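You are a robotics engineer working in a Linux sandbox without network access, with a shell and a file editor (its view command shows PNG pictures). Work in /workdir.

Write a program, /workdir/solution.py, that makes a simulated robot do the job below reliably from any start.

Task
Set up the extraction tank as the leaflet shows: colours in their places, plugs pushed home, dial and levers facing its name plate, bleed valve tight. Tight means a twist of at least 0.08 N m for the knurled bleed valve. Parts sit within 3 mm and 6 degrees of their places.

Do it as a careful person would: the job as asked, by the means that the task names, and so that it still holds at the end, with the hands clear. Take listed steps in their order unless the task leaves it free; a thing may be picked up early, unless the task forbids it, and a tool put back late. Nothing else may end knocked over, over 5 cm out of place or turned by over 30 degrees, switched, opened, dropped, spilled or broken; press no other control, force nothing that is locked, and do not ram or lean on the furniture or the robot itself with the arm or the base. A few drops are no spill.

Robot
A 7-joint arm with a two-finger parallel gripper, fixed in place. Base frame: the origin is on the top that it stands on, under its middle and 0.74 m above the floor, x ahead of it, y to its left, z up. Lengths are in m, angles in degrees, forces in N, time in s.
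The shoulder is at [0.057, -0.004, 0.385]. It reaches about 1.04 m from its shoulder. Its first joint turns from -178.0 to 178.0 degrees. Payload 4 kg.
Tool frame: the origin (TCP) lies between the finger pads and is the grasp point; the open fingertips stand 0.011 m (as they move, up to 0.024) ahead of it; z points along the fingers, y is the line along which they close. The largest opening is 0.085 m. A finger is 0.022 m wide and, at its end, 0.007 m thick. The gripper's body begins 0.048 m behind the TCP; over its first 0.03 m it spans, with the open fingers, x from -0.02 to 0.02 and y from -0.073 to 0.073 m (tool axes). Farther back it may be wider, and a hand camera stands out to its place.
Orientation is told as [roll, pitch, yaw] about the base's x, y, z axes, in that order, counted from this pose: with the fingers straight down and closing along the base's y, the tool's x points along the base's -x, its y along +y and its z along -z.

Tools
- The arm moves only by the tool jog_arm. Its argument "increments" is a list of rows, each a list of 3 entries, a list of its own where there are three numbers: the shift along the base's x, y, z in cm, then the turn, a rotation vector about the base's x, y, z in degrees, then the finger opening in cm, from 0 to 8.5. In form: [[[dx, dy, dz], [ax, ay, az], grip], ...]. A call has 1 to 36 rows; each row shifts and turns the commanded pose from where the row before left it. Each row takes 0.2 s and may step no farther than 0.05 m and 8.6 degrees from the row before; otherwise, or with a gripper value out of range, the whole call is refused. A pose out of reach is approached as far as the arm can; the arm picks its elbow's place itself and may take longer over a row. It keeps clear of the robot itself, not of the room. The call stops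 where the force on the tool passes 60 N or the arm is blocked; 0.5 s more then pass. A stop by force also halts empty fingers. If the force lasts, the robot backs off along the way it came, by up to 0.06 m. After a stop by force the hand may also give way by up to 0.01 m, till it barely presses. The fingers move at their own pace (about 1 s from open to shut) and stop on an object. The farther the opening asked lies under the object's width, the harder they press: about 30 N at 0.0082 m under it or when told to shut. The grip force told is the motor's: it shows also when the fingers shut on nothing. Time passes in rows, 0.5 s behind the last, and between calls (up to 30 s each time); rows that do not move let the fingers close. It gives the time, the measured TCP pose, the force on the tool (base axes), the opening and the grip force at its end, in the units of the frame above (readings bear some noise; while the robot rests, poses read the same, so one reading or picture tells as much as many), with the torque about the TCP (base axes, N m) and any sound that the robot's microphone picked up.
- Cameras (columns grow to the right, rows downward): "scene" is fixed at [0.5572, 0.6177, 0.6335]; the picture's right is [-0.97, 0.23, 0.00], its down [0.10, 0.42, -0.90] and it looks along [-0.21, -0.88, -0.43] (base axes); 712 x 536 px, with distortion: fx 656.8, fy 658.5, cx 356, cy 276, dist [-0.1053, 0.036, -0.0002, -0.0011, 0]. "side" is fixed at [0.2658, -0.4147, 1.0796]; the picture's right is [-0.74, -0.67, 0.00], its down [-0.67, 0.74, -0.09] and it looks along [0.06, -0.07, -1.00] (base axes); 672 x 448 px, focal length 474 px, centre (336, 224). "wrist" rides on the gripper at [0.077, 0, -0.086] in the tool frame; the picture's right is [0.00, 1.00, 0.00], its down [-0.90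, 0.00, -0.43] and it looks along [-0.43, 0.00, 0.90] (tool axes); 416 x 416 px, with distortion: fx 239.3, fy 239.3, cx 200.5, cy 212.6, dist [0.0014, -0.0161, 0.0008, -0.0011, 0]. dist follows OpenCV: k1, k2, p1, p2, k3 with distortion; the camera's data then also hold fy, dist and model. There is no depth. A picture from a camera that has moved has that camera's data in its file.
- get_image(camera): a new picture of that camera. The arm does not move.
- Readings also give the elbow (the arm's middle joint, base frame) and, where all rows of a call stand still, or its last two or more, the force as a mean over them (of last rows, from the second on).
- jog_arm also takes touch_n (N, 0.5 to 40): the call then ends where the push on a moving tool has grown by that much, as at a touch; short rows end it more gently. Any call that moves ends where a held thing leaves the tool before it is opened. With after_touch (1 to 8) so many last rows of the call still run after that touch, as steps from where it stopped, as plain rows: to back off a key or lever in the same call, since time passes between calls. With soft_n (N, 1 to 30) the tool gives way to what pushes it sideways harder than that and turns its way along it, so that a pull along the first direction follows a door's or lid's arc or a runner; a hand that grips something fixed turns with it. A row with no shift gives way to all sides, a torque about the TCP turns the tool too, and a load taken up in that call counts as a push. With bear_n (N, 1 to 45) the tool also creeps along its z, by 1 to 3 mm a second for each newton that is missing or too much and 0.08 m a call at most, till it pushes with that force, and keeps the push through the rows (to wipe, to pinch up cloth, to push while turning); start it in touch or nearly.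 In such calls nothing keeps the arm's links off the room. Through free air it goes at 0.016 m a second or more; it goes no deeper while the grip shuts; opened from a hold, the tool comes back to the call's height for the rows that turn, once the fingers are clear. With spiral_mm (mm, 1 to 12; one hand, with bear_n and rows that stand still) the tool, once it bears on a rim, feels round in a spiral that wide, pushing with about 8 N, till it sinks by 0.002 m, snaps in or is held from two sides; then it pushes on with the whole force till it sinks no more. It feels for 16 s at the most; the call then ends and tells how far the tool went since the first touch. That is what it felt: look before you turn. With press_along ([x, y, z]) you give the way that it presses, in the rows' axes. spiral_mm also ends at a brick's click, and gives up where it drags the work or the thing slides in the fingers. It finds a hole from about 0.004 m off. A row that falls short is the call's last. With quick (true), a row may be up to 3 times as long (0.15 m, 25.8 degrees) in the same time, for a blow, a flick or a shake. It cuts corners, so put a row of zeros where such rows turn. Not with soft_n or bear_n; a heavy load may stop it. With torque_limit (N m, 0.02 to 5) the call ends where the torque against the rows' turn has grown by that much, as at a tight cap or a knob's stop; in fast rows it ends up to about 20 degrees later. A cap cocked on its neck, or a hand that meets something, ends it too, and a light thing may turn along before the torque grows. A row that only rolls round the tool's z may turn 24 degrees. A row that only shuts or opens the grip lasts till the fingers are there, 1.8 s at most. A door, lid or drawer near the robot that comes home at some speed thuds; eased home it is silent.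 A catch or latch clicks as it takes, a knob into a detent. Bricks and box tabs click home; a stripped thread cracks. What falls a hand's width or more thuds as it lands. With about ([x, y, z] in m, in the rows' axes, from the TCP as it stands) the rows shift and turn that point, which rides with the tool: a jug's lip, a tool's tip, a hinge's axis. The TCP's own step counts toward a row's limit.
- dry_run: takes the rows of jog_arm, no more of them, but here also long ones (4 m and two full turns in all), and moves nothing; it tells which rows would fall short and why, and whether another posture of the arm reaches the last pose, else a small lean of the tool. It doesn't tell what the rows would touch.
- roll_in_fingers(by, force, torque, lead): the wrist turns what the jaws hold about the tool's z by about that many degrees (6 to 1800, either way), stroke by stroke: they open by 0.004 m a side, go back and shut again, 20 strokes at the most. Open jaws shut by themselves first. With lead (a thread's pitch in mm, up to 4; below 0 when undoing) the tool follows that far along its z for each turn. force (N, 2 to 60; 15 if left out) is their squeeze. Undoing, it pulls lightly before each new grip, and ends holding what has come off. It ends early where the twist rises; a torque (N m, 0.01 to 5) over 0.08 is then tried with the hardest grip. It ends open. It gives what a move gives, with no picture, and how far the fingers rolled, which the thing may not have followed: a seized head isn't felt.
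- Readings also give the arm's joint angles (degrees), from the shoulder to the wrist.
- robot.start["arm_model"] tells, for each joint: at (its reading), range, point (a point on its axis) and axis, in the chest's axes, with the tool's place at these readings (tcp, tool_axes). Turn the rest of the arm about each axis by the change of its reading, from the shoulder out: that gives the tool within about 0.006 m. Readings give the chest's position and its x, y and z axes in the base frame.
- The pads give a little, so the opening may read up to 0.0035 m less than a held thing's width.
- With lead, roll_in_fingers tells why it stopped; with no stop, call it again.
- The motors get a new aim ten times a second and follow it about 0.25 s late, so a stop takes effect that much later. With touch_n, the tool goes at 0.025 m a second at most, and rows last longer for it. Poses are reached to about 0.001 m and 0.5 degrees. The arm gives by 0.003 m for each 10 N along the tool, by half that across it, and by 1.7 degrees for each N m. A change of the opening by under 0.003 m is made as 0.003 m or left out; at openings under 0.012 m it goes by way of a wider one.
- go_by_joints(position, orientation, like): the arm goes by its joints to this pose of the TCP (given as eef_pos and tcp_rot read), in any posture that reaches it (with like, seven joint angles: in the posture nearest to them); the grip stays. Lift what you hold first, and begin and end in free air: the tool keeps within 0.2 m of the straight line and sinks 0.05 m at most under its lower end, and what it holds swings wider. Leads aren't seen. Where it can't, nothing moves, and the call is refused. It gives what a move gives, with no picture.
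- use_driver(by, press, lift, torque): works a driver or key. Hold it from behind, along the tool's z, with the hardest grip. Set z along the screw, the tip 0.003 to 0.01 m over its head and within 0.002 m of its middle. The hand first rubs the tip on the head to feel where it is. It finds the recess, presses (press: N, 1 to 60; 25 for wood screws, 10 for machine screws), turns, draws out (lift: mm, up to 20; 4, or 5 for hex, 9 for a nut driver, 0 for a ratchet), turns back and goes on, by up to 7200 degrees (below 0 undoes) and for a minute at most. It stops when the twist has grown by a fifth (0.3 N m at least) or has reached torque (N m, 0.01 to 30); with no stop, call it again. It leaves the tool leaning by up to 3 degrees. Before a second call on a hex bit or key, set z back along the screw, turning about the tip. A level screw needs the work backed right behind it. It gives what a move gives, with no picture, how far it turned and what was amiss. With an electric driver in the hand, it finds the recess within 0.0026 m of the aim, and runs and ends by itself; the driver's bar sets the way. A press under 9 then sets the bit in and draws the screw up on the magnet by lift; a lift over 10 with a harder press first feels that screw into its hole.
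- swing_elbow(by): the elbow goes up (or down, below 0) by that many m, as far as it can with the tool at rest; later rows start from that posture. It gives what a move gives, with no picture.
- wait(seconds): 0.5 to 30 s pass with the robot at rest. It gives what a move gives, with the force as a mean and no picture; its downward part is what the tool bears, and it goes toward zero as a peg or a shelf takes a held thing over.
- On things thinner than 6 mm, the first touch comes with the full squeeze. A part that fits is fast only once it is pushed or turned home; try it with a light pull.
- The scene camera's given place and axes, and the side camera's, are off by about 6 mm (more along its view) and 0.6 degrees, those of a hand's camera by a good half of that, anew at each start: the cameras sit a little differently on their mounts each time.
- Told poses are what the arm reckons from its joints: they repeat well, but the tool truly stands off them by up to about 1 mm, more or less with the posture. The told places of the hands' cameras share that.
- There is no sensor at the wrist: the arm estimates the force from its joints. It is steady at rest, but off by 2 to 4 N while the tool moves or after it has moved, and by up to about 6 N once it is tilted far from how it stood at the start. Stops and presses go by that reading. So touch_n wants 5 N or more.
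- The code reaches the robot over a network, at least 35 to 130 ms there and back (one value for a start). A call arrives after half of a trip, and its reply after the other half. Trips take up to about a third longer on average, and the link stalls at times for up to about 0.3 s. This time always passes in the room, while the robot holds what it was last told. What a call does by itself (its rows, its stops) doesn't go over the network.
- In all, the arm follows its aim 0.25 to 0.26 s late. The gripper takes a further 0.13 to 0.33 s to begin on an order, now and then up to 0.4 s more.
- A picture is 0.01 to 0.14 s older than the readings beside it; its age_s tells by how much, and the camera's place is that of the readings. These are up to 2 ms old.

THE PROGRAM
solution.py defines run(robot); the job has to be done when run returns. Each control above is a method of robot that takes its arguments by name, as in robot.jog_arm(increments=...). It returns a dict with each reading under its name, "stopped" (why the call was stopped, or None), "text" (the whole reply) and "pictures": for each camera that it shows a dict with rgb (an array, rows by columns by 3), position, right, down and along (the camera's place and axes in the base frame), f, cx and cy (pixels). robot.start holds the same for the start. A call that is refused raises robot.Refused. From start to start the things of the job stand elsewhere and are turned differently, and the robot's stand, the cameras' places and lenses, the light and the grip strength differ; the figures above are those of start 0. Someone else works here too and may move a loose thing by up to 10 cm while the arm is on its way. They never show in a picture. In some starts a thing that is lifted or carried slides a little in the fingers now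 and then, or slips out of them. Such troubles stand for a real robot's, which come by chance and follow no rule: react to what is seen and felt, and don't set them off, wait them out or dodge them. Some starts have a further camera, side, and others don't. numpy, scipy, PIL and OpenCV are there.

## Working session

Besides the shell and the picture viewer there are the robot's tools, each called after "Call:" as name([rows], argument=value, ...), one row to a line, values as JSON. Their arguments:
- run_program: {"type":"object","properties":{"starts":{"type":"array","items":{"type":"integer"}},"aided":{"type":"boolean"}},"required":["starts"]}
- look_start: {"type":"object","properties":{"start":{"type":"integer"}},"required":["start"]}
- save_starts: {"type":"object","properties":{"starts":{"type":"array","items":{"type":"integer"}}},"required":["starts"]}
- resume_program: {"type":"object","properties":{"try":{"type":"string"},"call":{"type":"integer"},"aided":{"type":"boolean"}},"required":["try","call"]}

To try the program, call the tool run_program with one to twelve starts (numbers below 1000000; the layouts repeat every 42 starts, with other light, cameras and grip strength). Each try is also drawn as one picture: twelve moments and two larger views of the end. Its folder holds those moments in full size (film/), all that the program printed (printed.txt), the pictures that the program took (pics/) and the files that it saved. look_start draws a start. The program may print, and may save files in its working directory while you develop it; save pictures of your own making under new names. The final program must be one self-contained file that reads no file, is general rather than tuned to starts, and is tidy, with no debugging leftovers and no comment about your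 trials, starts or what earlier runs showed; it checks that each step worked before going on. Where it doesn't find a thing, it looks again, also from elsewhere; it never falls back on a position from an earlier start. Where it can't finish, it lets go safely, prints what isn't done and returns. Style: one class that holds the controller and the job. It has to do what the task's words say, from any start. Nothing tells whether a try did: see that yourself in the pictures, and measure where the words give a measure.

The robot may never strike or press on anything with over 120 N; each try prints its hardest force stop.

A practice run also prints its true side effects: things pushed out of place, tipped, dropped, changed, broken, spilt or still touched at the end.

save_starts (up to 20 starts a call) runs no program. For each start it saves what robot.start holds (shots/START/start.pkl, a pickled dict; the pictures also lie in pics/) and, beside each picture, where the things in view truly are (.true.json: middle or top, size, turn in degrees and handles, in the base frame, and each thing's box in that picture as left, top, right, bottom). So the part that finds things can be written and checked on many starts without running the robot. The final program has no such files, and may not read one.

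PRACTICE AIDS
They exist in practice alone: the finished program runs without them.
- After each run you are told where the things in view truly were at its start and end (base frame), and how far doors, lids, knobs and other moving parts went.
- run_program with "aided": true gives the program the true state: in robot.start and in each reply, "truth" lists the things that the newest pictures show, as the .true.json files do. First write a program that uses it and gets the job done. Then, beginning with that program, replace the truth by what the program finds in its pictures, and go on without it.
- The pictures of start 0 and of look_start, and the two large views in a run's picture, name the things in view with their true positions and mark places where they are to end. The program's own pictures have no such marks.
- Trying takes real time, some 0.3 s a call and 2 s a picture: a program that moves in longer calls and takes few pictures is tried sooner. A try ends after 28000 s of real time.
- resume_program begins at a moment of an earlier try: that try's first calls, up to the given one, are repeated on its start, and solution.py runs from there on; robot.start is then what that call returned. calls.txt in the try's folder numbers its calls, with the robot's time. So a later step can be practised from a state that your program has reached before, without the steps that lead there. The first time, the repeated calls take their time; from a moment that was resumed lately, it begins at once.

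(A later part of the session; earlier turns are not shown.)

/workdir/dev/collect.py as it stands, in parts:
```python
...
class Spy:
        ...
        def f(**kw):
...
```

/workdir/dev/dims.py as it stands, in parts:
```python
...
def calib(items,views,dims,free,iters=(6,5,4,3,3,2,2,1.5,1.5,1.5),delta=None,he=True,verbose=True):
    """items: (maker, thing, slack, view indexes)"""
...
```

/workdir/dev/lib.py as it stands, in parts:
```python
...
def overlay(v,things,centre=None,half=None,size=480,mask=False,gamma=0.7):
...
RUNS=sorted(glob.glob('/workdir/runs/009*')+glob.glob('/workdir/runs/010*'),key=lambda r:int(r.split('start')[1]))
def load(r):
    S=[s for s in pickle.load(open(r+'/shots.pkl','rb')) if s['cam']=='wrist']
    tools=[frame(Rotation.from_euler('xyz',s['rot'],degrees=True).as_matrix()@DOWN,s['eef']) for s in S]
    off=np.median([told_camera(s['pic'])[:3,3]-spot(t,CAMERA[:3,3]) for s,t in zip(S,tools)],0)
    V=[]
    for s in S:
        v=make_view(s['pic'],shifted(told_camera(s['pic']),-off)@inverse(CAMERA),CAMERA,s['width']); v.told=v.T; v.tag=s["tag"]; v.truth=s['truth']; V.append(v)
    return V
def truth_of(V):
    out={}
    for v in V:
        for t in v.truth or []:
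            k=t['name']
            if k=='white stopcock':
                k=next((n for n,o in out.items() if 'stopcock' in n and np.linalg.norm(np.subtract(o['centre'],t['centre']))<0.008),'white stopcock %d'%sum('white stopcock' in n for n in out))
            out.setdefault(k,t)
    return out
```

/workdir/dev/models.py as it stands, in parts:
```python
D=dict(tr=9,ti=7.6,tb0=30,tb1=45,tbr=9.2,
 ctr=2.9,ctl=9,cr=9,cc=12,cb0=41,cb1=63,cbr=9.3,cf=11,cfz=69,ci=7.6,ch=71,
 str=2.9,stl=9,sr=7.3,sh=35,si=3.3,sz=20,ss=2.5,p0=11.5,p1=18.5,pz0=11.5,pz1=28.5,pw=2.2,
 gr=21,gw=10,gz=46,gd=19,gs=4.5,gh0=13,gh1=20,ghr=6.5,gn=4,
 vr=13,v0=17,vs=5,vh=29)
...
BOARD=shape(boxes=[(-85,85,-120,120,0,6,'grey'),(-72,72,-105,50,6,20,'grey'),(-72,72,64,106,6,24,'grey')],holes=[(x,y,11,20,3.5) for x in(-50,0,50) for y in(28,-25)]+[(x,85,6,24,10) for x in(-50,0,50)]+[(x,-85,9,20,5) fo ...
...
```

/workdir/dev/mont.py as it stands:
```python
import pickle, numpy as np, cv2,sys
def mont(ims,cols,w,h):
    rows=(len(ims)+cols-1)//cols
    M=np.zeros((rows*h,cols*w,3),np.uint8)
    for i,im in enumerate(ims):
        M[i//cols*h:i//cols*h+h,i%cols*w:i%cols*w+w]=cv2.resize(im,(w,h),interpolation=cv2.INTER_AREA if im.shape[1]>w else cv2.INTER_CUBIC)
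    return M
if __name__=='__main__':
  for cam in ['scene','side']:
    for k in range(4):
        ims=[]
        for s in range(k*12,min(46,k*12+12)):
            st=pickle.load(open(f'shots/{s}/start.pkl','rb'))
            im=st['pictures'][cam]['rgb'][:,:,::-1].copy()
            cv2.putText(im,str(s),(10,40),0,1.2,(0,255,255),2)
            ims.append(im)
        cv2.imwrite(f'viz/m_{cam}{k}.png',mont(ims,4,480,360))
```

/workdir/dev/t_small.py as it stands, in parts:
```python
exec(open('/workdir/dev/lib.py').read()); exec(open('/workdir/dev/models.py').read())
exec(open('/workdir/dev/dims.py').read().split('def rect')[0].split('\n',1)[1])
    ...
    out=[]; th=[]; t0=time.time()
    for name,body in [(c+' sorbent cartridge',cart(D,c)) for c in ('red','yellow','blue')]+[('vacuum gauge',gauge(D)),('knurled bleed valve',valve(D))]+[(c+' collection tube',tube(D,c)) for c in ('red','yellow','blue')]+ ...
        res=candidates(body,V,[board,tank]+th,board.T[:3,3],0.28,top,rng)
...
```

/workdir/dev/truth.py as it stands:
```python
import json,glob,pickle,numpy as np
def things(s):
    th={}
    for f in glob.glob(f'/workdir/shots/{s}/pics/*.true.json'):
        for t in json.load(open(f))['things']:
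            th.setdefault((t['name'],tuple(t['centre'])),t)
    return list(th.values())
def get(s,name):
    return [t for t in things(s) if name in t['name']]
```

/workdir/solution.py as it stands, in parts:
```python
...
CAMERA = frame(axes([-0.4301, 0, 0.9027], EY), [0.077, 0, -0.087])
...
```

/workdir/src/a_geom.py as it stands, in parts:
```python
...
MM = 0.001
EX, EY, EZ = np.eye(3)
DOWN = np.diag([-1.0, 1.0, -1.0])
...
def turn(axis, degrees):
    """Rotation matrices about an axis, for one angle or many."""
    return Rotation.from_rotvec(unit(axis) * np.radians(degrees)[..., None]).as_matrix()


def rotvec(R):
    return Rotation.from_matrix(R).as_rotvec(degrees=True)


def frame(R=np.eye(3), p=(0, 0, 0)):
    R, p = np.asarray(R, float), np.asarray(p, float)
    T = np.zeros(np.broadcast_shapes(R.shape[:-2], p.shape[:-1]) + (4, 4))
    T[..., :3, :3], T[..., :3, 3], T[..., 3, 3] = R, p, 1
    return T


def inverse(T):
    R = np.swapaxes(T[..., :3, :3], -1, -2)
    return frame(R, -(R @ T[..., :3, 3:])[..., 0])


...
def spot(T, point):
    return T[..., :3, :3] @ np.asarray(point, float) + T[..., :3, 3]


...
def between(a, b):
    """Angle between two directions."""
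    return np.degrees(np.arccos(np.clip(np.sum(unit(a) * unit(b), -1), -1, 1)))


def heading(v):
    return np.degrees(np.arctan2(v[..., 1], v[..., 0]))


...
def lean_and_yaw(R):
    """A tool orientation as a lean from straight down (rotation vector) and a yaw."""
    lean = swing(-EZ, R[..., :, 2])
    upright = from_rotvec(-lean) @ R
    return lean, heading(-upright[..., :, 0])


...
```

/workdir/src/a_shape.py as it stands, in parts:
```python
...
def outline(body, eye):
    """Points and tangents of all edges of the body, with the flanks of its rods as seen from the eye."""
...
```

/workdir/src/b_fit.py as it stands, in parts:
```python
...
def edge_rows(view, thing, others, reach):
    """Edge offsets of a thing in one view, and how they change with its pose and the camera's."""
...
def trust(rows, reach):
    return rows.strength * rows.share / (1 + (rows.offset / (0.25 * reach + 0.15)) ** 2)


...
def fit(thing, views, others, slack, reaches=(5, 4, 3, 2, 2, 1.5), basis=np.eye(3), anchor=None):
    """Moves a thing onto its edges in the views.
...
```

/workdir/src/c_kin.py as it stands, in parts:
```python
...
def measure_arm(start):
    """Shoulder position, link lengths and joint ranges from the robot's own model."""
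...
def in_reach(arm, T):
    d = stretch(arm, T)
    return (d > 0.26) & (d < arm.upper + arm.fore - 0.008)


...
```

View /workdir/viz/a.png

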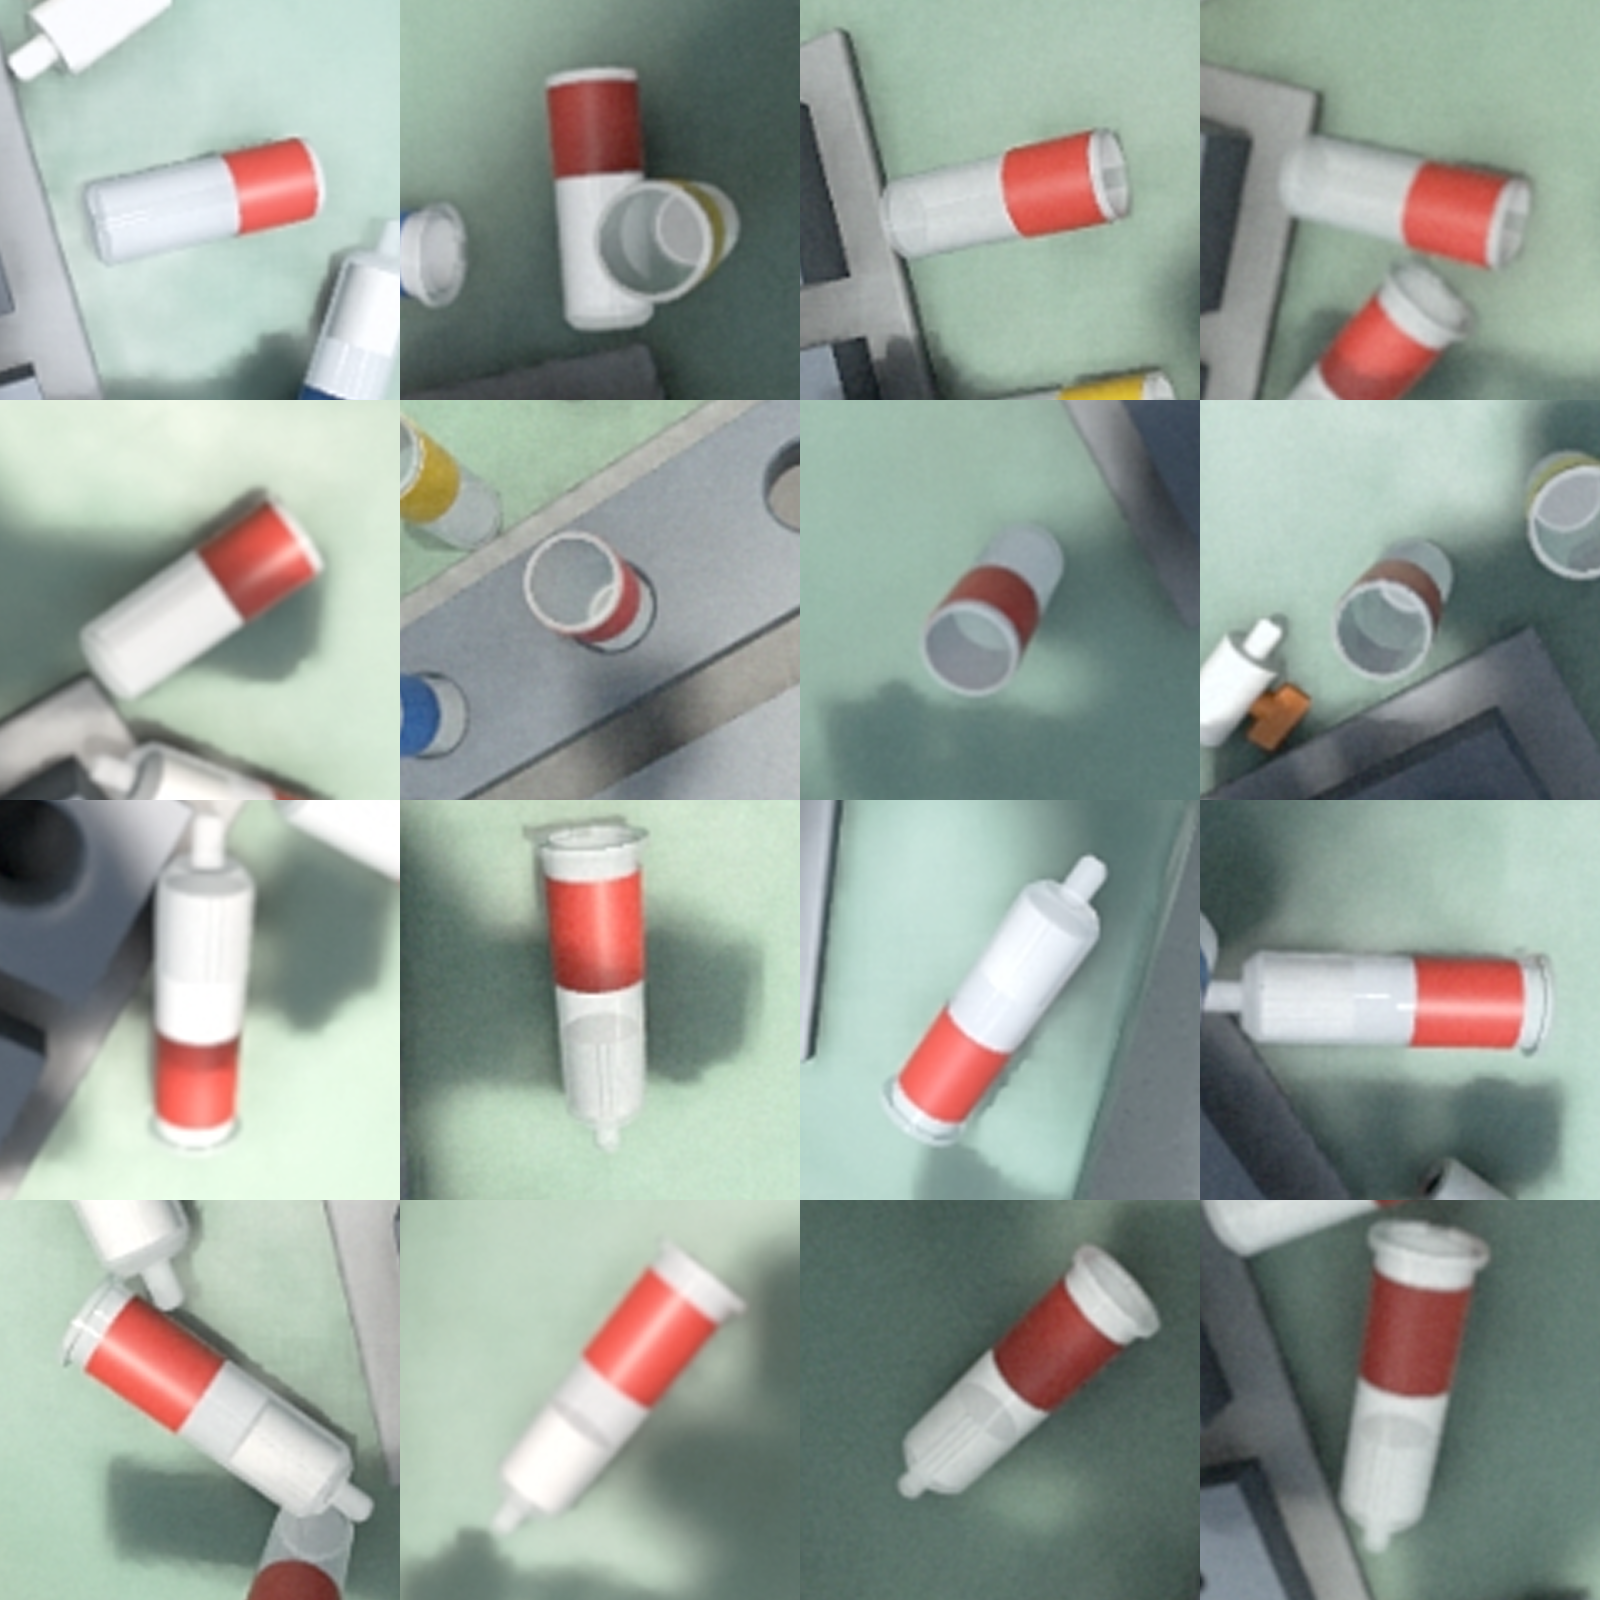

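View /workdir/viz/b.png

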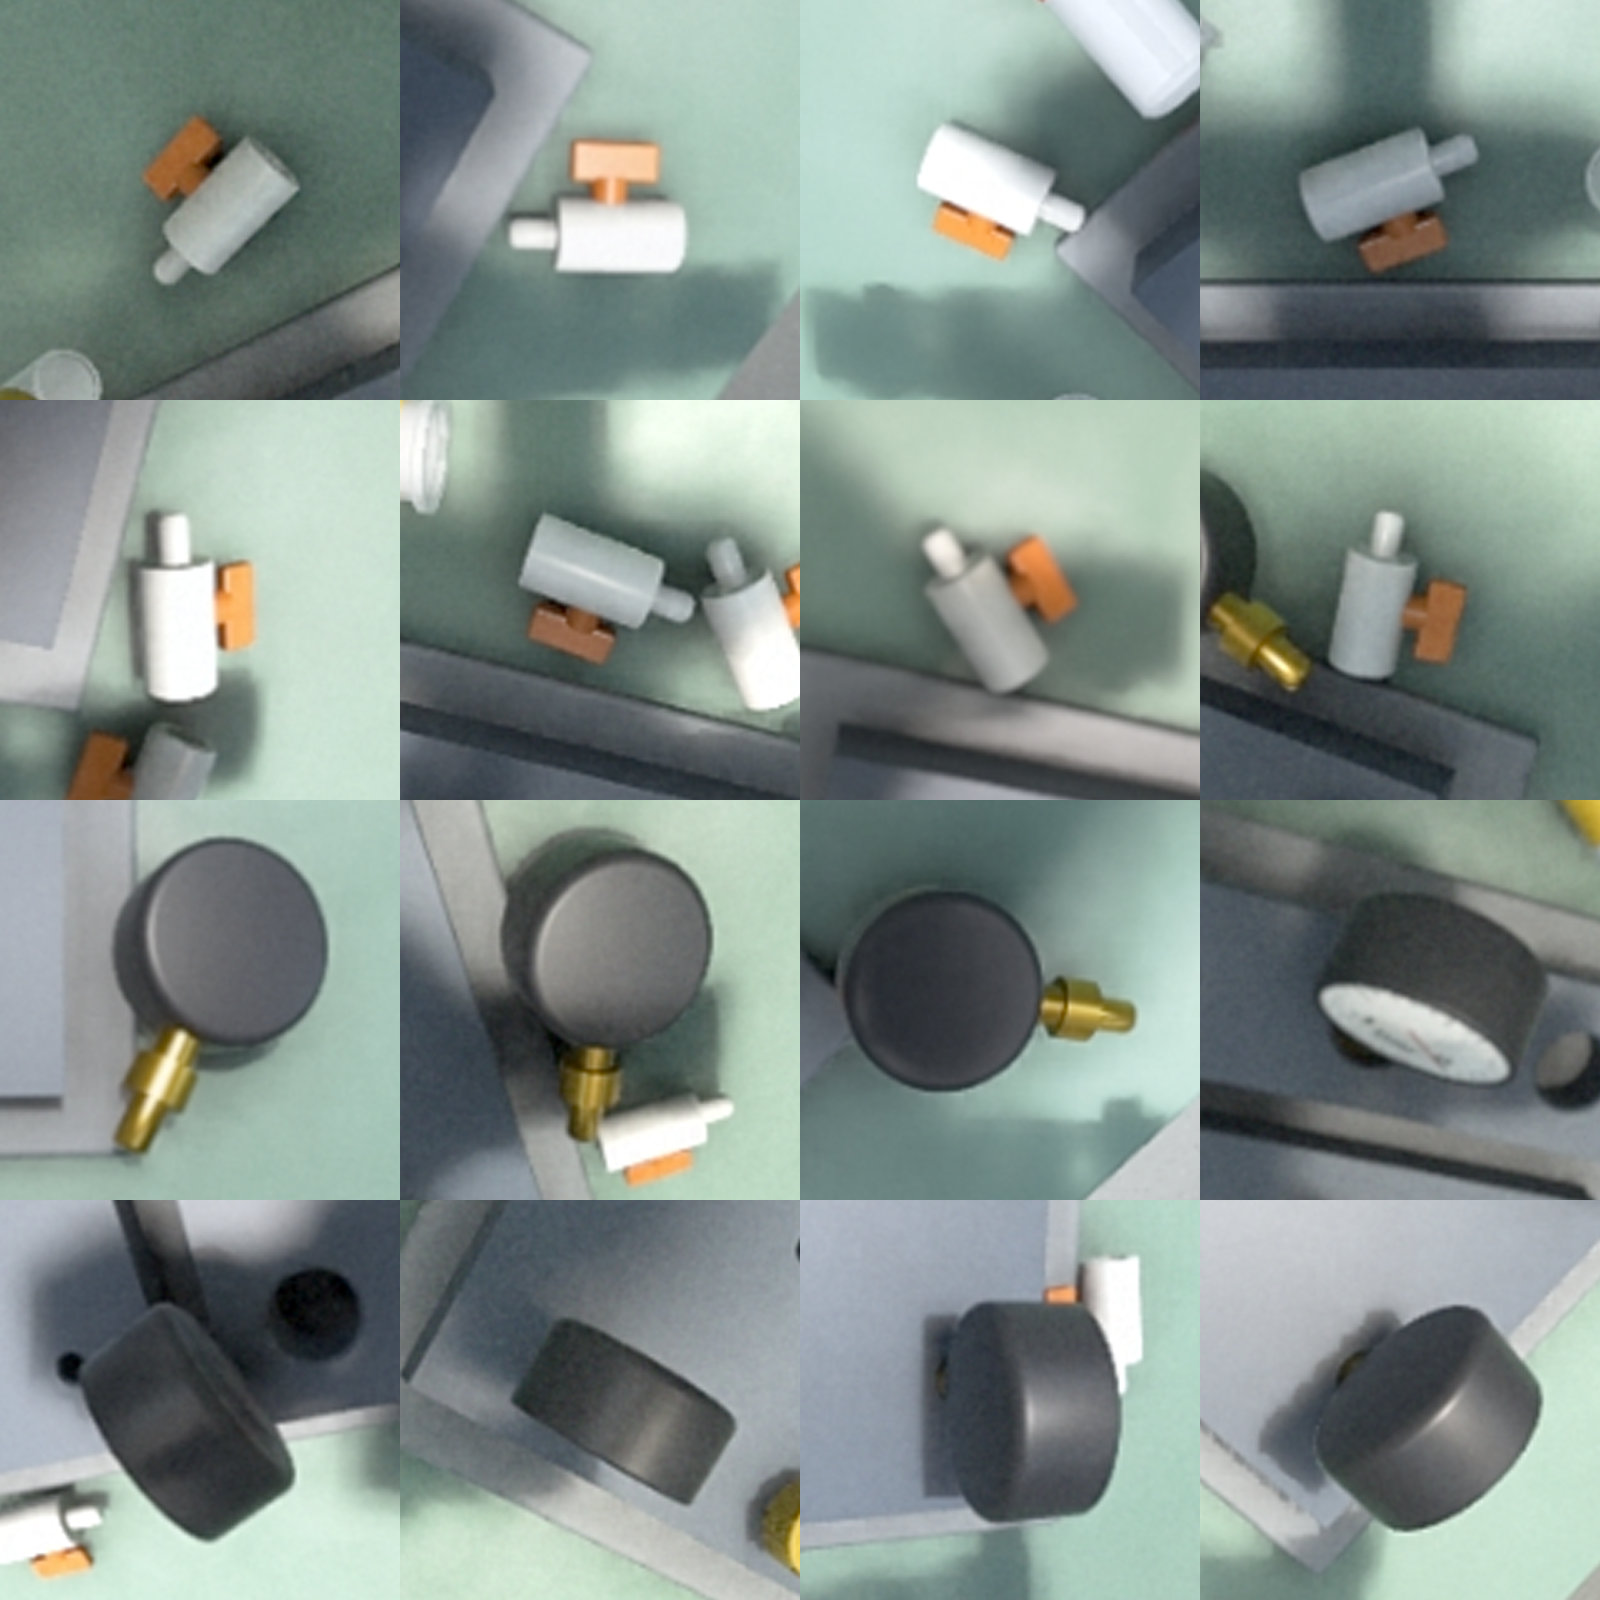

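```bash
cd /workdir; cat > dev/calib_small.py <<'E'
exec(open('/workdir/dev/lib.py').read()); exec(open('/workdir/dev/models.py').read())
store={**pickle.load(open('/workdir/dev/store0.pkl','rb')),**pickle.load(open('/workdir/dev/store1.pkl','rb'))}
KINDS={'collection':(tube,'tr ti tb0 tb1 tbr'),'sorbent':(cart,'ctr ctl cr cc cb0 cb1 cbr cf cfz ci ch'),'stopcock':(cock,'str stl sr si sz ss p0 p1 pz0 pz1 pw'),'gauge':(gauge,'gr gw gz gd gs gh0 gh1 ghr gn'),'bleed':(valve,'vr v0')}
D.update(tb0=31,tb1=47.5,cb0=43,cb1=65,cfz=69.5,gs=3.8,gh0=11,gh1=19)
items={k:[] for k in KINDS}
for r in RUNS:
    A=load(r); delta,bT,poses=store[r]; TR=truth_of(A)
    for v in A: v.T=v.tool@CAMERA@delta
    board=SimpleNamespace(body=BOARD,T=bT)
    for k,T in poses.items():
        kind=[q for q in KINDS if q in k][0]
        V=[v for v in A if v.tag==k]; t=SimpleNamespace(body=KINDS[kind][0](D),T=T,tr=TR[k],run=r[-7:])
        if len(V)==2 and np.linalg.norm(spot(T,t.body.middle)-TR[k]['centre'])<0.006 and abs(between(T[:3,2],EZ)-TR[k]['tilt'])<8: items[kind].append((t,V,[board]))
ims=[]
for kind,(mk,keys) in KINDS.items():
    keys=keys.split()
    for reach in (4,3,3,2.5,2,2,2):
        body=mk(D); alt={}
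        for k in keys:
            for e in (0.02,-0.02):
                b=mk({**D,k:D[k]+e})
                if len(outline(b,np.ones(3))[0])==len(outline(body,np.ones(3))[0]): alt[k]=(b,e); break
        H=np.eye(len(keys))/0.5**2; g=np.zeros(len(keys))
        for t,V,O in items[kind]:
            t.body=body; fit(t,V,O,[3,3,3,8,8,8],(reach,reach))
            Js=[];rs=[];ws=[]
            for v in V:
                q=edge_rows(v,t,O,reach); eye=spot(inverse(t.T),v.T[:3,3]); P0=outline(body,eye)[0][q.seen]
                J=np.zeros((len(P0),6+len(keys))); J[:,:6]=q.by_pose
                for n,k in enumerate(keys):
                    if k in alt: J[:,6+n]=np.sum((outline(alt[k][0],eye)[0][q.seen]-P0)/alt[k][1]@t.T[:3,:3].T*q.normal,1)
                Js.append(J); rs.append(q.offset); ws.append(trust(q,reach)/(0.4*reach)**2)
            J,r_,w=map(np.concatenate,(Js,rs,ws)); h=J.T@(J*w[:,None]); b=J.T@(w*r_)
            P=np.linalg.inv(h[:6,:6]+np.diag([1/.003**2]*3+[1/.15**2]*3))
            H+=h[6:,6:]-h[6:,:6]@P@h[:6,6:]; g+=b[6:]-h[6:,:6]@P@b[:6]
        x=np.linalg.solve(H,g)
        for n,k in enumerate(keys): D[k]+=x[n]
    sd=np.sqrt(np.diag(np.linalg.inv(H)))
    print(kind,len(items[kind]),{k:(round(float(D[k]),2),round(float(s),2)) for k,s in zip(keys,sd)})
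    E=np.array([(spot(t.T,mk(D).middle)-t.tr['centre'])/MM for t,_,_ in items[kind]]); print('  err mean',E.mean(0),'sd',E.std(0))
    print('  standing foot z',np.round([t.T[2,3]/MM for t,_,_ in items[kind] if t.tr['tilt']<4],1))
    its=sorted(items[kind],key=lambda i:-i[0].tr['tilt'])
    for t,V,O in its[:2]+its[-1:]: ims.append(overlay(V[0],[t],spot(t.T,t.body.middle),55,330))
pickle.dump(D,open('/workdir/dev/D_new.pkl','wb'))
cv2.imwrite('/workdir/viz/a.png',mont(ims,5,330,330))
E
OMP_NUM_THREADS=1 python dev/calib_small.py
```

```text
collection 34 {'tr': (8.94, 0.01), 'ti': (8.14, 0.02), 'tb0': (30.1, 0.05), 'tb1': (48.29, 0.05), 'tbr': (8.93, 0.01)}
  err mean [-0.8005  0.0769  0.3685] sd [1.628  2.4109 1.4504]
  standing foot z [ 6.3  0.9  5.7 -0.4  2.7 -0.4  2.1  2.3 -0.9 -0.9  4.2 -0.4  5.9  1.2 -0.6 -0.3  0.3  9.5 -0.2 -0.5  6.5 -3.6  0.3 -1.3  5.2]
sorbent 34 {'ctr': (2.84, 0.03), 'ctl': (8.99, 0.08), 'cr': (9.25, 0.01), 'cc': (12.14, 0.05), 'cb0': (42.73, 0.04), 'cb1': (64.73, 0.04), 'cbr': (9.31, 0.01), 'cf': (11.18, 0.03), 'cfz': (70.79, 0.0), 'ci': (8.05, 0.5), 'ch': (70.8, 0.03)}
  err mean [-0.9423  0.4585 -0.1301] sd [2.0078 2.182  2.0338]
  standing foot z [13.3 11.7 -2.7 12.7 12.9  9.4]
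stopcock 33 {'str': (2.74, 0.03), 'stl': (9.14, 0.04), 'sr': (7.42, 0.02), 'si': (2.89, 0.07), 'sz': (20.13, 0.06), 'ss': (3.36, 0.04), 'p0': (11.43, 0.03), 'p1': (19.07, 0.04), 'pz0': (12.17, 0.05), 'pz1': (29.89, 0.05), 'pw': (1.51, 0.04)}
  err mean [-0.7683  0.5998  0.9763] sd [1.7691 1.8184 2.1061]
  standing foot z [11.1 11.5  7.6 13.1 11. ]
gauge 11 {'gr': (20.43, 0.02), 'gw': (9.63, 0.02), 'gz': (45.48, 0.12), 'gd': (20.2, 0.02), 'gs': (3.58, 0.08), 'gh0': (10.17, 0.14), 'gh1': (18.23, 0.14), 'ghr': (6.7, 0.06), 'gn': (3.76, 0.14)}
  err mean [-0.2539 -0.0507  1.    ] sd [1.5556 1.5759 1.2557]
  standing foot z [ 9.9  9.7 10.7 14.5  8.6 10.9]
bleed 12 {'vr': (12.36, 0.02), 'v0': (15.76, 0.17)}
  err mean [-0.5949 -0.1422  0.2428] sd [1.3944 1.5304 1.7709]
  standing foot z [ 8.8 14.6 10.7  9.3  9.3 10.  10.7  6.8 10.  11.  10.   7.6]
```

View /workdir/viz/a.png

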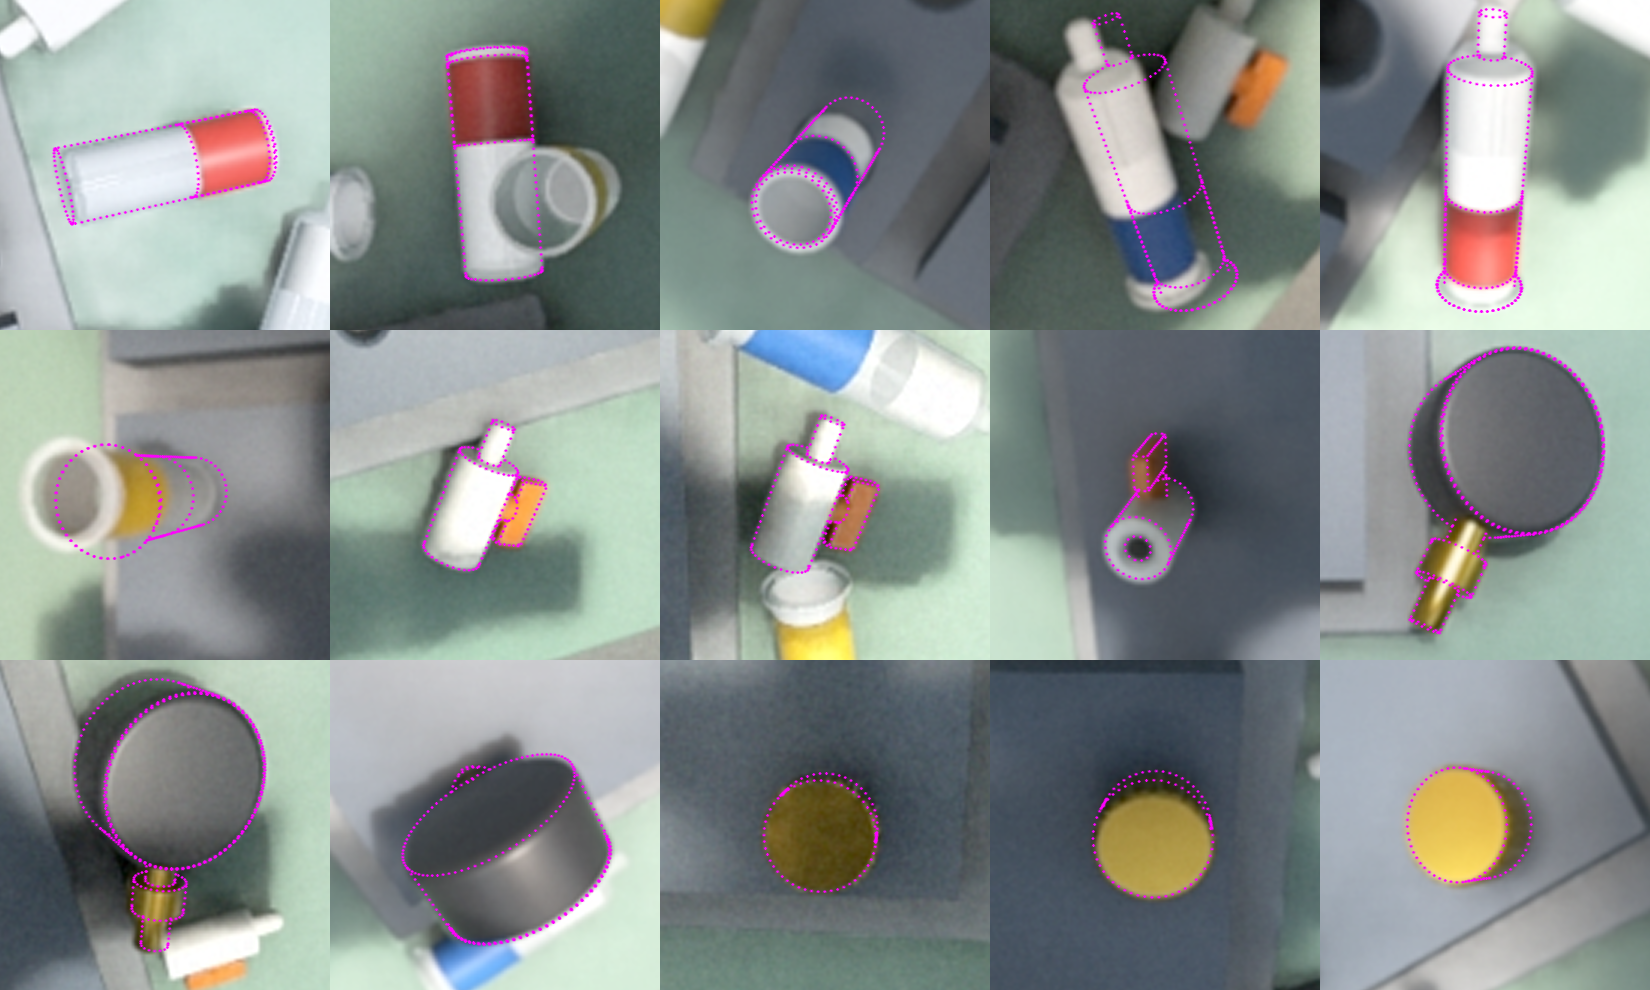

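```bash
cd /workdir; cat > dev/t_he.py <<'E'
exec(open('/workdir/dev/lib.py').read()); exec(open('/workdir/dev/models.py').read())
exec(open('/workdir/dev/dims.py').read().split('def rect')[0].split('\n',1)[1])
D.update(tr=9,ti=8,tb0=30,tb1=48.2,tbr=9.02,ctr=2.85,cr=9.25,cb0=42.8,cb1=64.8,cbr=9.3,cf=11.1,cfz=69.8,ci=8,sr=7.45,si=3,ss=3.3,p1=19,pz0=12,pz1=29.8,pw=1.6,gr=20.6,gw=9.8,gz=45.8,gs=3.7,gh0=10.3,gh1=18.3,ghr=6.7,gn=3.8,vr=12.6,v0=16)
store={**pickle.load(open('/workdir/dev/store0.pkl','rb')),**pickle.load(open('/workdir/dev/store1.pkl','rb'))}
KINDS={'collection':tube,'sorbent':cart,'stopcock':cock,'gauge':gauge,'bleed':valve}
for r in RUNS[int(sys.argv[1])::2]:
    A=load(r); delta,bT,poses=store[r]; TR=truth_of(A)
    for v in A: v.T=v.tool@CAMERA@delta
    board=SimpleNamespace(body=BOARD,T=bT); n=max(i for i,v in enumerate(A) if v.tag in poses)+1
    items=[(lambda d:BOARD,board,[5,5,.05,.02,.02,2],range(n))]; ts=[]
    for k,T in poses.items():
        b=[f for q,f in KINDS.items() if q in k][0](D); t=SimpleNamespace(body=b,T=T,k=k)
        if np.linalg.norm(spot(T,b.middle)-TR[k]['centre'])<0.006 and abs(between(T[:3,2],EZ)-TR[k]['tilt'])<8:
            items.append((lambda d,b=b:b,t,[3,3,3,8,8,8],[i for i,v in enumerate(A) if v.tag in(k,'board')])); ts.append(t)
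    E0=np.array([(spot(t.T,t.body.middle)-TR[t.k]['centre'])/MM for t in ts])
    d2=calib(items,A[:n],{},[],iters=(6,5,4,3,3,2,2,1.5),delta=delta,verbose=False)
    E=np.array([(spot(t.T,t.body.middle)-TR[t.k]['centre'])/MM for t in ts])
    J=np.array([v.jit for v in A[:n]])
    print(r[-7:],'d0',np.round(np.r_[delta[:3,3]/MM,rotvec(delta[:3,:3])],2),'d1',np.round(np.r_[d2[:3,3]/MM,rotvec(d2[:3,:3])],2))
    print('   E0',E0.mean(0).round(1),E0.std(0).round(1),'E',E.mean(0).round(1),E.std(0).round(1),'jit',(J.std(0)[:3]/MM).round(2),np.degrees(J.std(0)[3:]).round(2),'spins',np.round([lean_and_yaw(v.tool[:3,:3])[1] for v in A[:8]]))
E
(OMP_NUM_THREADS=1 python dev/t_he.py 0 > /tmp/a0.txt &  OMP_NUM_THREADS=1 python dev/t_he.py 1 > /tmp/a1.txt; wait); cat /tmp/a0.txt /tmp/a1.txt
```

```text
_start0 d0 [-0.98  0.93 -3.58 -0.13 -0.16 -0.41] d1 [-1.27  2.23 -3.15  0.05 -0.21 -0.3 ]
   E0 [-1.9  1.  -0. ] [1.  0.5 0.5] E [-0.9  0.5  0. ] [0.5 0.3 0.3] jit [0.42 0.28 0.32] [0.04 0.05 0.03] spins [  0.  -4.   2.  -0.  -3.   1.   3. -33.]
_start7 d0 [ 2.44  0.8  -7.    0.07 -0.05 -0.08] d1 [ 0.99 -1.15 -7.12  0.14  0.01 -0.06]
   E0 [0.8 2.4 0.3] [1.  0.8 0.5] E [-0.5  0.1  0.1] [0.8 0.3 0.3] jit [0.44 0.35 0.29] [0.05 0.04 0.03] spins [30. 26. 32. 30. 29. 33. 33. 27.]
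start12 d0 [-3.12 -3.77  4.79 -0.64  0.03  0.2 ] d1 [-2.38 -3.32  5.08 -0.5  -0.14  0.08]
   E0 [-0.1  0.9  0.4] [0.7 0.9 1.6] E [-0.  -0.   0.2] [0.3 0.7 1.2] jit [0.3  0.24 0.34] [0.03 0.03 0.04] spins [30. 27. 32. 30. 28. 32. 32. 27.]
start22 d0 [ 4.71 -1.74 -2.59 -0.21 -0.14 -0.53] d1 [ 2.51 -0.24 -1.72  0.19 -0.09 -0.35]
   E0 [-2.3  3.8  0.6] [1.2 0.8 0.5] E [-1.6  1.8 -0.1] [0.9 0.7 0.5] jit [0.51 0.72 0.66] [0.06 0.06 0.04] spins [30. 26. 32. 30. 28. 33. 31. 27.]
start24 d0 [-1.15  0.26  0.23 -0.23  0.36  0.17] d1 [-1.78 -0.65  0.86 -0.27  0.39  0.02]
   E0 [-0.1  2.2 -0.1] [0.8 0.9 0.5] E [-0.3  0.8  0.1] [0.5 0.6 0.4] jit [0.37 0.41 0.31] [0.04 0.03 0.03] spins [30. 27. 32. 30. 29. 33. 31. 27.]
start30 d0 [-2.15 -3.19 -4.92  0.13  0.41  0.12] d1 [ 0.03 -2.31 -4.23  0.15  0.19 -0.06]
   E0 [-4.1 -0.6  0.2] [0.7 1.1 0.7] E [-2.6 -1.2 -0.3] [0.7 0.9 0.5] jit [0.8  0.73 0.59] [0.06 0.06 0.04] spins [-30. -28. -30. -30. -28. -28. -33. -32.]
_start2 d0 [ 0.26 -1.06  2.16  0.27  0.29 -0.56] d1 [ 4.72 -1.17  2.67  0.32  0.04 -0.53]
   E0 [-0.8 -1.7 -0. ] [0.6 0.9 0.7] E [ 0.7  0.9 -0.2] [0.3 0.6 0.4] jit [0.34 0.37 0.38] [0.05 0.04 0.04] spins [-30. -26. -30. -30. -27. -28. -33. -31.]
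_start9 d0 [-1.89  0.01  1.39  0.59  0.2   0.19] d1 [0.26 0.5  1.65 0.61 0.09 0.12]
   E0 [-2.7 -0.8 -0. ] [0.9 0.8 0.6] E [-0.6 -0.2 -0.1] [0.5 0.7 0.3] jit [0.52 0.47 0.43] [0.04 0.04 0.05] spins [-30. -28. -30. -30. -27. -29. -33. -31.]
start16 d0 [ 3.41 -0.55  1.65 -0.02 -0.1  -0.25] d1 [ 1.53 -0.83  2.12  0.05 -0.13 -0.31]
   E0 [-1.   2.2 -0.1] [0.8 0.9 0.5] E [-0.3  0.3 -0.4] [0.5 0.6 0.6] jit [0.45 0.59 0.32] [0.03 0.04 0.04] spins [30. 27. 32. 30. 29. 33. 31. 27.]
start23 d0 [-1.93 -4.6  -8.16 -0.06  0.31 -0.09] d1 [-1.69 -0.63 -7.26  0.31  0.24  0.14]
   E0 [-2.8 -0.7  0.1] [0.5 0.8 0.8] E [-1.  -0.1 -0.2] [0.3 0.5 0.3] jit [0.3  0.37 0.3 ] [0.04 0.03 0.04] spins [30. 27. 32. 30. 28. 33. 31. 27.]
start29 d0 [-0.54 -1.33  0.76 -0.2   0.02  0.23] d1 [-2.14 -2.57  1.04 -0.19  0.21  0.14]
   E0 [ 0.2  2.4 -0.1] [1.1 1.  0.4] E [-0.4  0.4  0. ] [0.6 0.7 0.4] jit [0.27 0.29 0.33] [0.04 0.04 0.03] spins [30. 27. 32. 30. 28. 33. 33. 27.]
start33 d0 [ 6.11  0.09 -0.58 -0.32  0.21 -0.22] d1 [ 4.    0.5   0.44 -0.28  0.37 -0.05]
   E0 [0.5 2.  0. ] [0.9 0.9 0.5] E [ 0.3  0.2 -0.2] [0.7 0.6 0.4] jit [0.42 0.29 0.37] [0.05 0.05 0.03] spins [  0.  -4.   1.   0. -31. -27. -29. -33.]
```

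```bash
cd /workdir; cat > dev/t_reach.py <<'E'
exec(open('/workdir/dev/lib.py').read()); exec(open('/workdir/dev/models.py').read())
import truth
for s in range(42):
    st=pickle.load(open(f'/workdir/shots/{s}/start.pkl','rb')); arm=measure_arm(st); out=[]
    for name,w in (('white tube rack',32),('teal tank lid',26)):
        t=truth.get(s,name)
        if not t: out.append(name+' ?'); continue
        t=t[0]; T=frame(turn(EZ,t['yaw']),[*t['centre'][:2],0.006]); res=[]
        for xs in ([0],[-20,20],[-40,40]):
            a,b,g,x=(q.ravel() for q in np.meshgrid(np.arange(-60,61,5),np.arange(-45,46,2.5),np.arange(-45,46,5),xs))
            R=turn(EZ,g)@turn(EX,b)@turn(EY,a)@DOWN
            G=frame(R,np.c_[x,0*x,0*x+22]*MM-R[:,:,2]*0.018); ok=in_reach(arm,T@G)
            tilt=between(R[:,:,2],-EZ); ok&=tilt<62
            mis=between(R[:,:,1],EY); k=np.argmin(np.where(ok,mis+0.05*tilt,999))
            res.append('%2.0f(t%2.0f)'%(mis[k],tilt[k]) if ok[k] else '  none ')
        d=np.array(t['centre'])-arm.shoulder
        out.append('d%.2f a%2.0f '%(np.hypot(*d[:2]),abs((heading(d)-t['yaw']+90)%180-90))+' '.join(res))
    t=truth.get(s,'extraction tank')[0]; d=np.array(t['centre'])-arm.shoulder
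    print('%2d'%s,' | '.join(out),'| tank %.2f'%np.hypot(*d[:2]))
print(arm)
E
python dev/t_reach.py
```

```text
 0 d0.80 a 1  0(t15)  0(t10)  0(t10) | d0.83 a10  0(t20)  0(t20)  0(t15) | tank 0.52
 1 d0.88 a32  0(t40)  0(t35)  0(t30) | d0.86 a67 16(t37) 16(t33) 14(t41) | tank 0.64
 2 d0.89 a28  0(t40)  0(t35)  0(t30) | d0.81 a20  0(t20)  0(t15)  0(t10) | tank 0.63
 3 d0.88 a32  0(t40)  0(t35)  0(t30) | d0.82 a 1  0(t20)  0(t15)  0(t10) | tank 0.63
 4 d0.87 a52  6(t55)  5(t55)  5(t45) | d0.80 a43  0(t20)  0(t20)  0(t15) | tank 0.58
 5 d0.95 a18  0(t55)  0(t50)  0(t40) | d0.84 a21  0(t25)  0(t20)  0(t15) | tank 0.69
 6 d0.86 a30  0(t35)  0(t30)  0(t25) | d0.86 a 6  0(t25)  0(t20)  0(t20) | tank 0.63
 7 d0.84 a18  0(t25)  0(t20)  0(t15) | d0.82 a13  0(t20)  0(t15)  0(t15) | tank 0.65
 8 d0.89 a18  0(t35)  0(t30)  0(t25) | d0.83 a 6  0(t20)  0(t20)  0(t15) | tank 0.63
 9 d0.94 a21  0(t50)  0(t45)  0(t40) | d0.82 a28  0(t20)  0(t20)  0(t15) | tank 0.64
10 d0.84 a28  0(t25)  0(t20)  0(t20) | d0.79 a20  0(t15)  0(t10)  0(t 5) | tank 0.57
11 d0.89 a33  0(t45)  0(t40)  0(t35) | d0.80 a26  0(t15)  0(t15)  0(t10) | tank 0.61
12 d0.86 a25  0(t30)  0(t25)  0(t20) | d0.81 a17  0(t20)  0(t15)  0(t10) | tank 0.61
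13 d0.94 a28  2(t60)  0(t55)  0(t45) | d0.83 a13  0(t20)  0(t20)  0(t15) | tank 0.70
14 d0.81 a64  6(t40)  6(t35)  5(t35) | d0.79 a19  0(t15)  0(t10)  0(t 5) | tank 0.61
15 d0.78 a29  0(t15)  0(t10)  0(t 5) | d0.78 a69  5(t21)  5(t16)  2(t30) | tank 0.53
16 d0.85 a29  0(t30)  0(t25)  0(t20) | d0.86 a21  0(t30)  0(t25)  0(t20) | tank 0.53
17 d0.92 a62 23(t56) 23(t48) 21(t52) | d0.85 a26  0(t30)  0(t25)  0(t20) | tank 0.65
18 d0.87 a21  0(t30)  0(t25)  0(t25) | d0.89 a71 25(t41) 25(t37) 25(t33) | tank 0.62
19 d0.87 a45  2(t50)  0(t50)  0(t40) | d0.85 a20  0(t25)  0(t20)  0(t20) | tank 0.55
20 d0.82 a10  0(t20)  0(t15)  0(t15) | d0.81 a 2  0(t20)  0(t15)  0(t10) | tank 0.62
21 d0.81 a24  0(t20)  0(t15)  0(t10) | d0.77 a16  0(t10)  0(t 5)  0(t 5) | tank 0.55
22 d0.86 a85 25(t27) 25(t27) 25(t30) | d0.78 a 7  0(t10)  0(t10)  0(t 5) | tank 0.50
23 d0.85 a11  0(t25)  0(t20)  0(t20) | d0.79 a19  0(t15)  0(t10)  0(t 5) | tank 0.51
24 d0.87 a 5  0(t30)  0(t25)  0(t20) | d0.84 a 0  0(t20)  0(t20)  0(t15) | tank 0.58
25 d0.88 a31  0(t40)  0(t35)  0(t30) | d0.82 a24  0(t20)  0(t20)  0(t15) | tank 0.63
26 d0.93 a71 33(t45) 32(t46) 31(t43) | d0.84 a13  0(t25)  0(t20)  0(t15) | tank 0.64
27 d0.86 a28  0(t30)  0(t30)  0(t25) | d0.87 a21  0(t35)  0(t30)  0(t25) | tank 0.59
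28 d0.91 a14  0(t40)  0(t35)  0(t30) | d0.82 a20  0(t20)  0(t15)  0(t15) | tank 0.63
29 d0.93 a61 26(t48) 25(t47) 23(t48) | d0.81 a15  0(t20)  0(t15)  0(t10) | tank 0.63
30 d0.91 a38  2(t60)  0(t55)  0(t45) | d0.82 a 7  0(t20)  0(t15)  0(t10) | tank 0.62
31 d0.93 a56 23(t56) 21(t56) 19(t51) | d0.83 a33  0(t25)  0(t20)  0(t20) | tank 0.63
32 d0.85 a42  0(t40)  0(t35)  0(t30) | d0.82 a33  0(t25)  0(t20)  0(t15) | tank 0.57
33 d0.81 a15  0(t20)  0(t15)  0(t10) | d0.83 a 5  0(t20)  0(t15)  0(t15) | tank 0.61
34 d0.84 a69 13(t32) 12(t41) 12(t36) | d0.79 a16  0(t15)  0(t10)  0(t10) | tank 0.49
35 d0.88 a10  0(t30)  0(t30)  0(t25) | d0.86 a14  0(t30)  0(t25)  0(t20) | tank 0.63
36 d0.88 a 7  0(t30)  0(t25)  0(t25) | d0.83 a 5  0(t20)  0(t20)  0(t15) | tank 0.62
37 d0.90 a19  0(t40)  0(t35)  0(t30) | d0.87 a12  0(t30)  0(t25)  0(t25) | tank 0.59
38 d0.88 a83 29(t32) 29(t32) 29(t32) | d0.80 a23  0(t15)  0(t15)  0(t10) | tank 0.65
39 d0.85 a39  0(t35)  0(t30)  0(t25) | d0.78 a32  0(t15)  0(t10)  0(t 5) | tank 0.59
40 d0.88 a28  0(t35)  0(t30)  0(t25) | d0.77 a 2  0(t10)  0(t 5)  0(t 5) | tank 0.57
41 d0.90 a 1  0(t35)  0(t30)  0(t25) | d0.77 a14  0(t10)  0(t 5)  0(t 5) | tank 0.53
namespace(shoulder=array([0.0599, 0.0001, 0.3846]), upper=np.float64(0.42076062), fore=np.float64(0.31436118), hand=np.float64(0.30950032), range=array([[-175.,  175.],
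       [-126.,  126.],
       [-175.,  175.],
       [   2.,  145.],
       [-175.,  175.],
       [-117.,  117.],
       [-175.,  175.]]))
```

```bash
cd /workdir; cat > dev/t_plate.py <<'E'
exec(open('/workdir/dev/lib.py').read()); exec(open('/workdir/dev/models.py').read())
store={**pickle.load(open('/workdir/dev/store0.pkl','rb')),**pickle.load(open('/workdir/dev/store1.pkl','rb'))}
ims=[]
for r in RUNS[:10]:
    A=load(r); delta=store[r][0]
    for v in A:
        v.T=v.tool@CAMERA@delta
        if v.tag=='extraction tank':
            tr=[t for t in v.truth if t['name']=='extraction tank'][0]
            ims.append(overlay(v,[],np.array(tr['centre']),130,330))
cv2.imwrite('/workdir/viz/a.png',mont(ims,5,330,330))
E
python dev/t_plate.py
```

```text
(no output)
```

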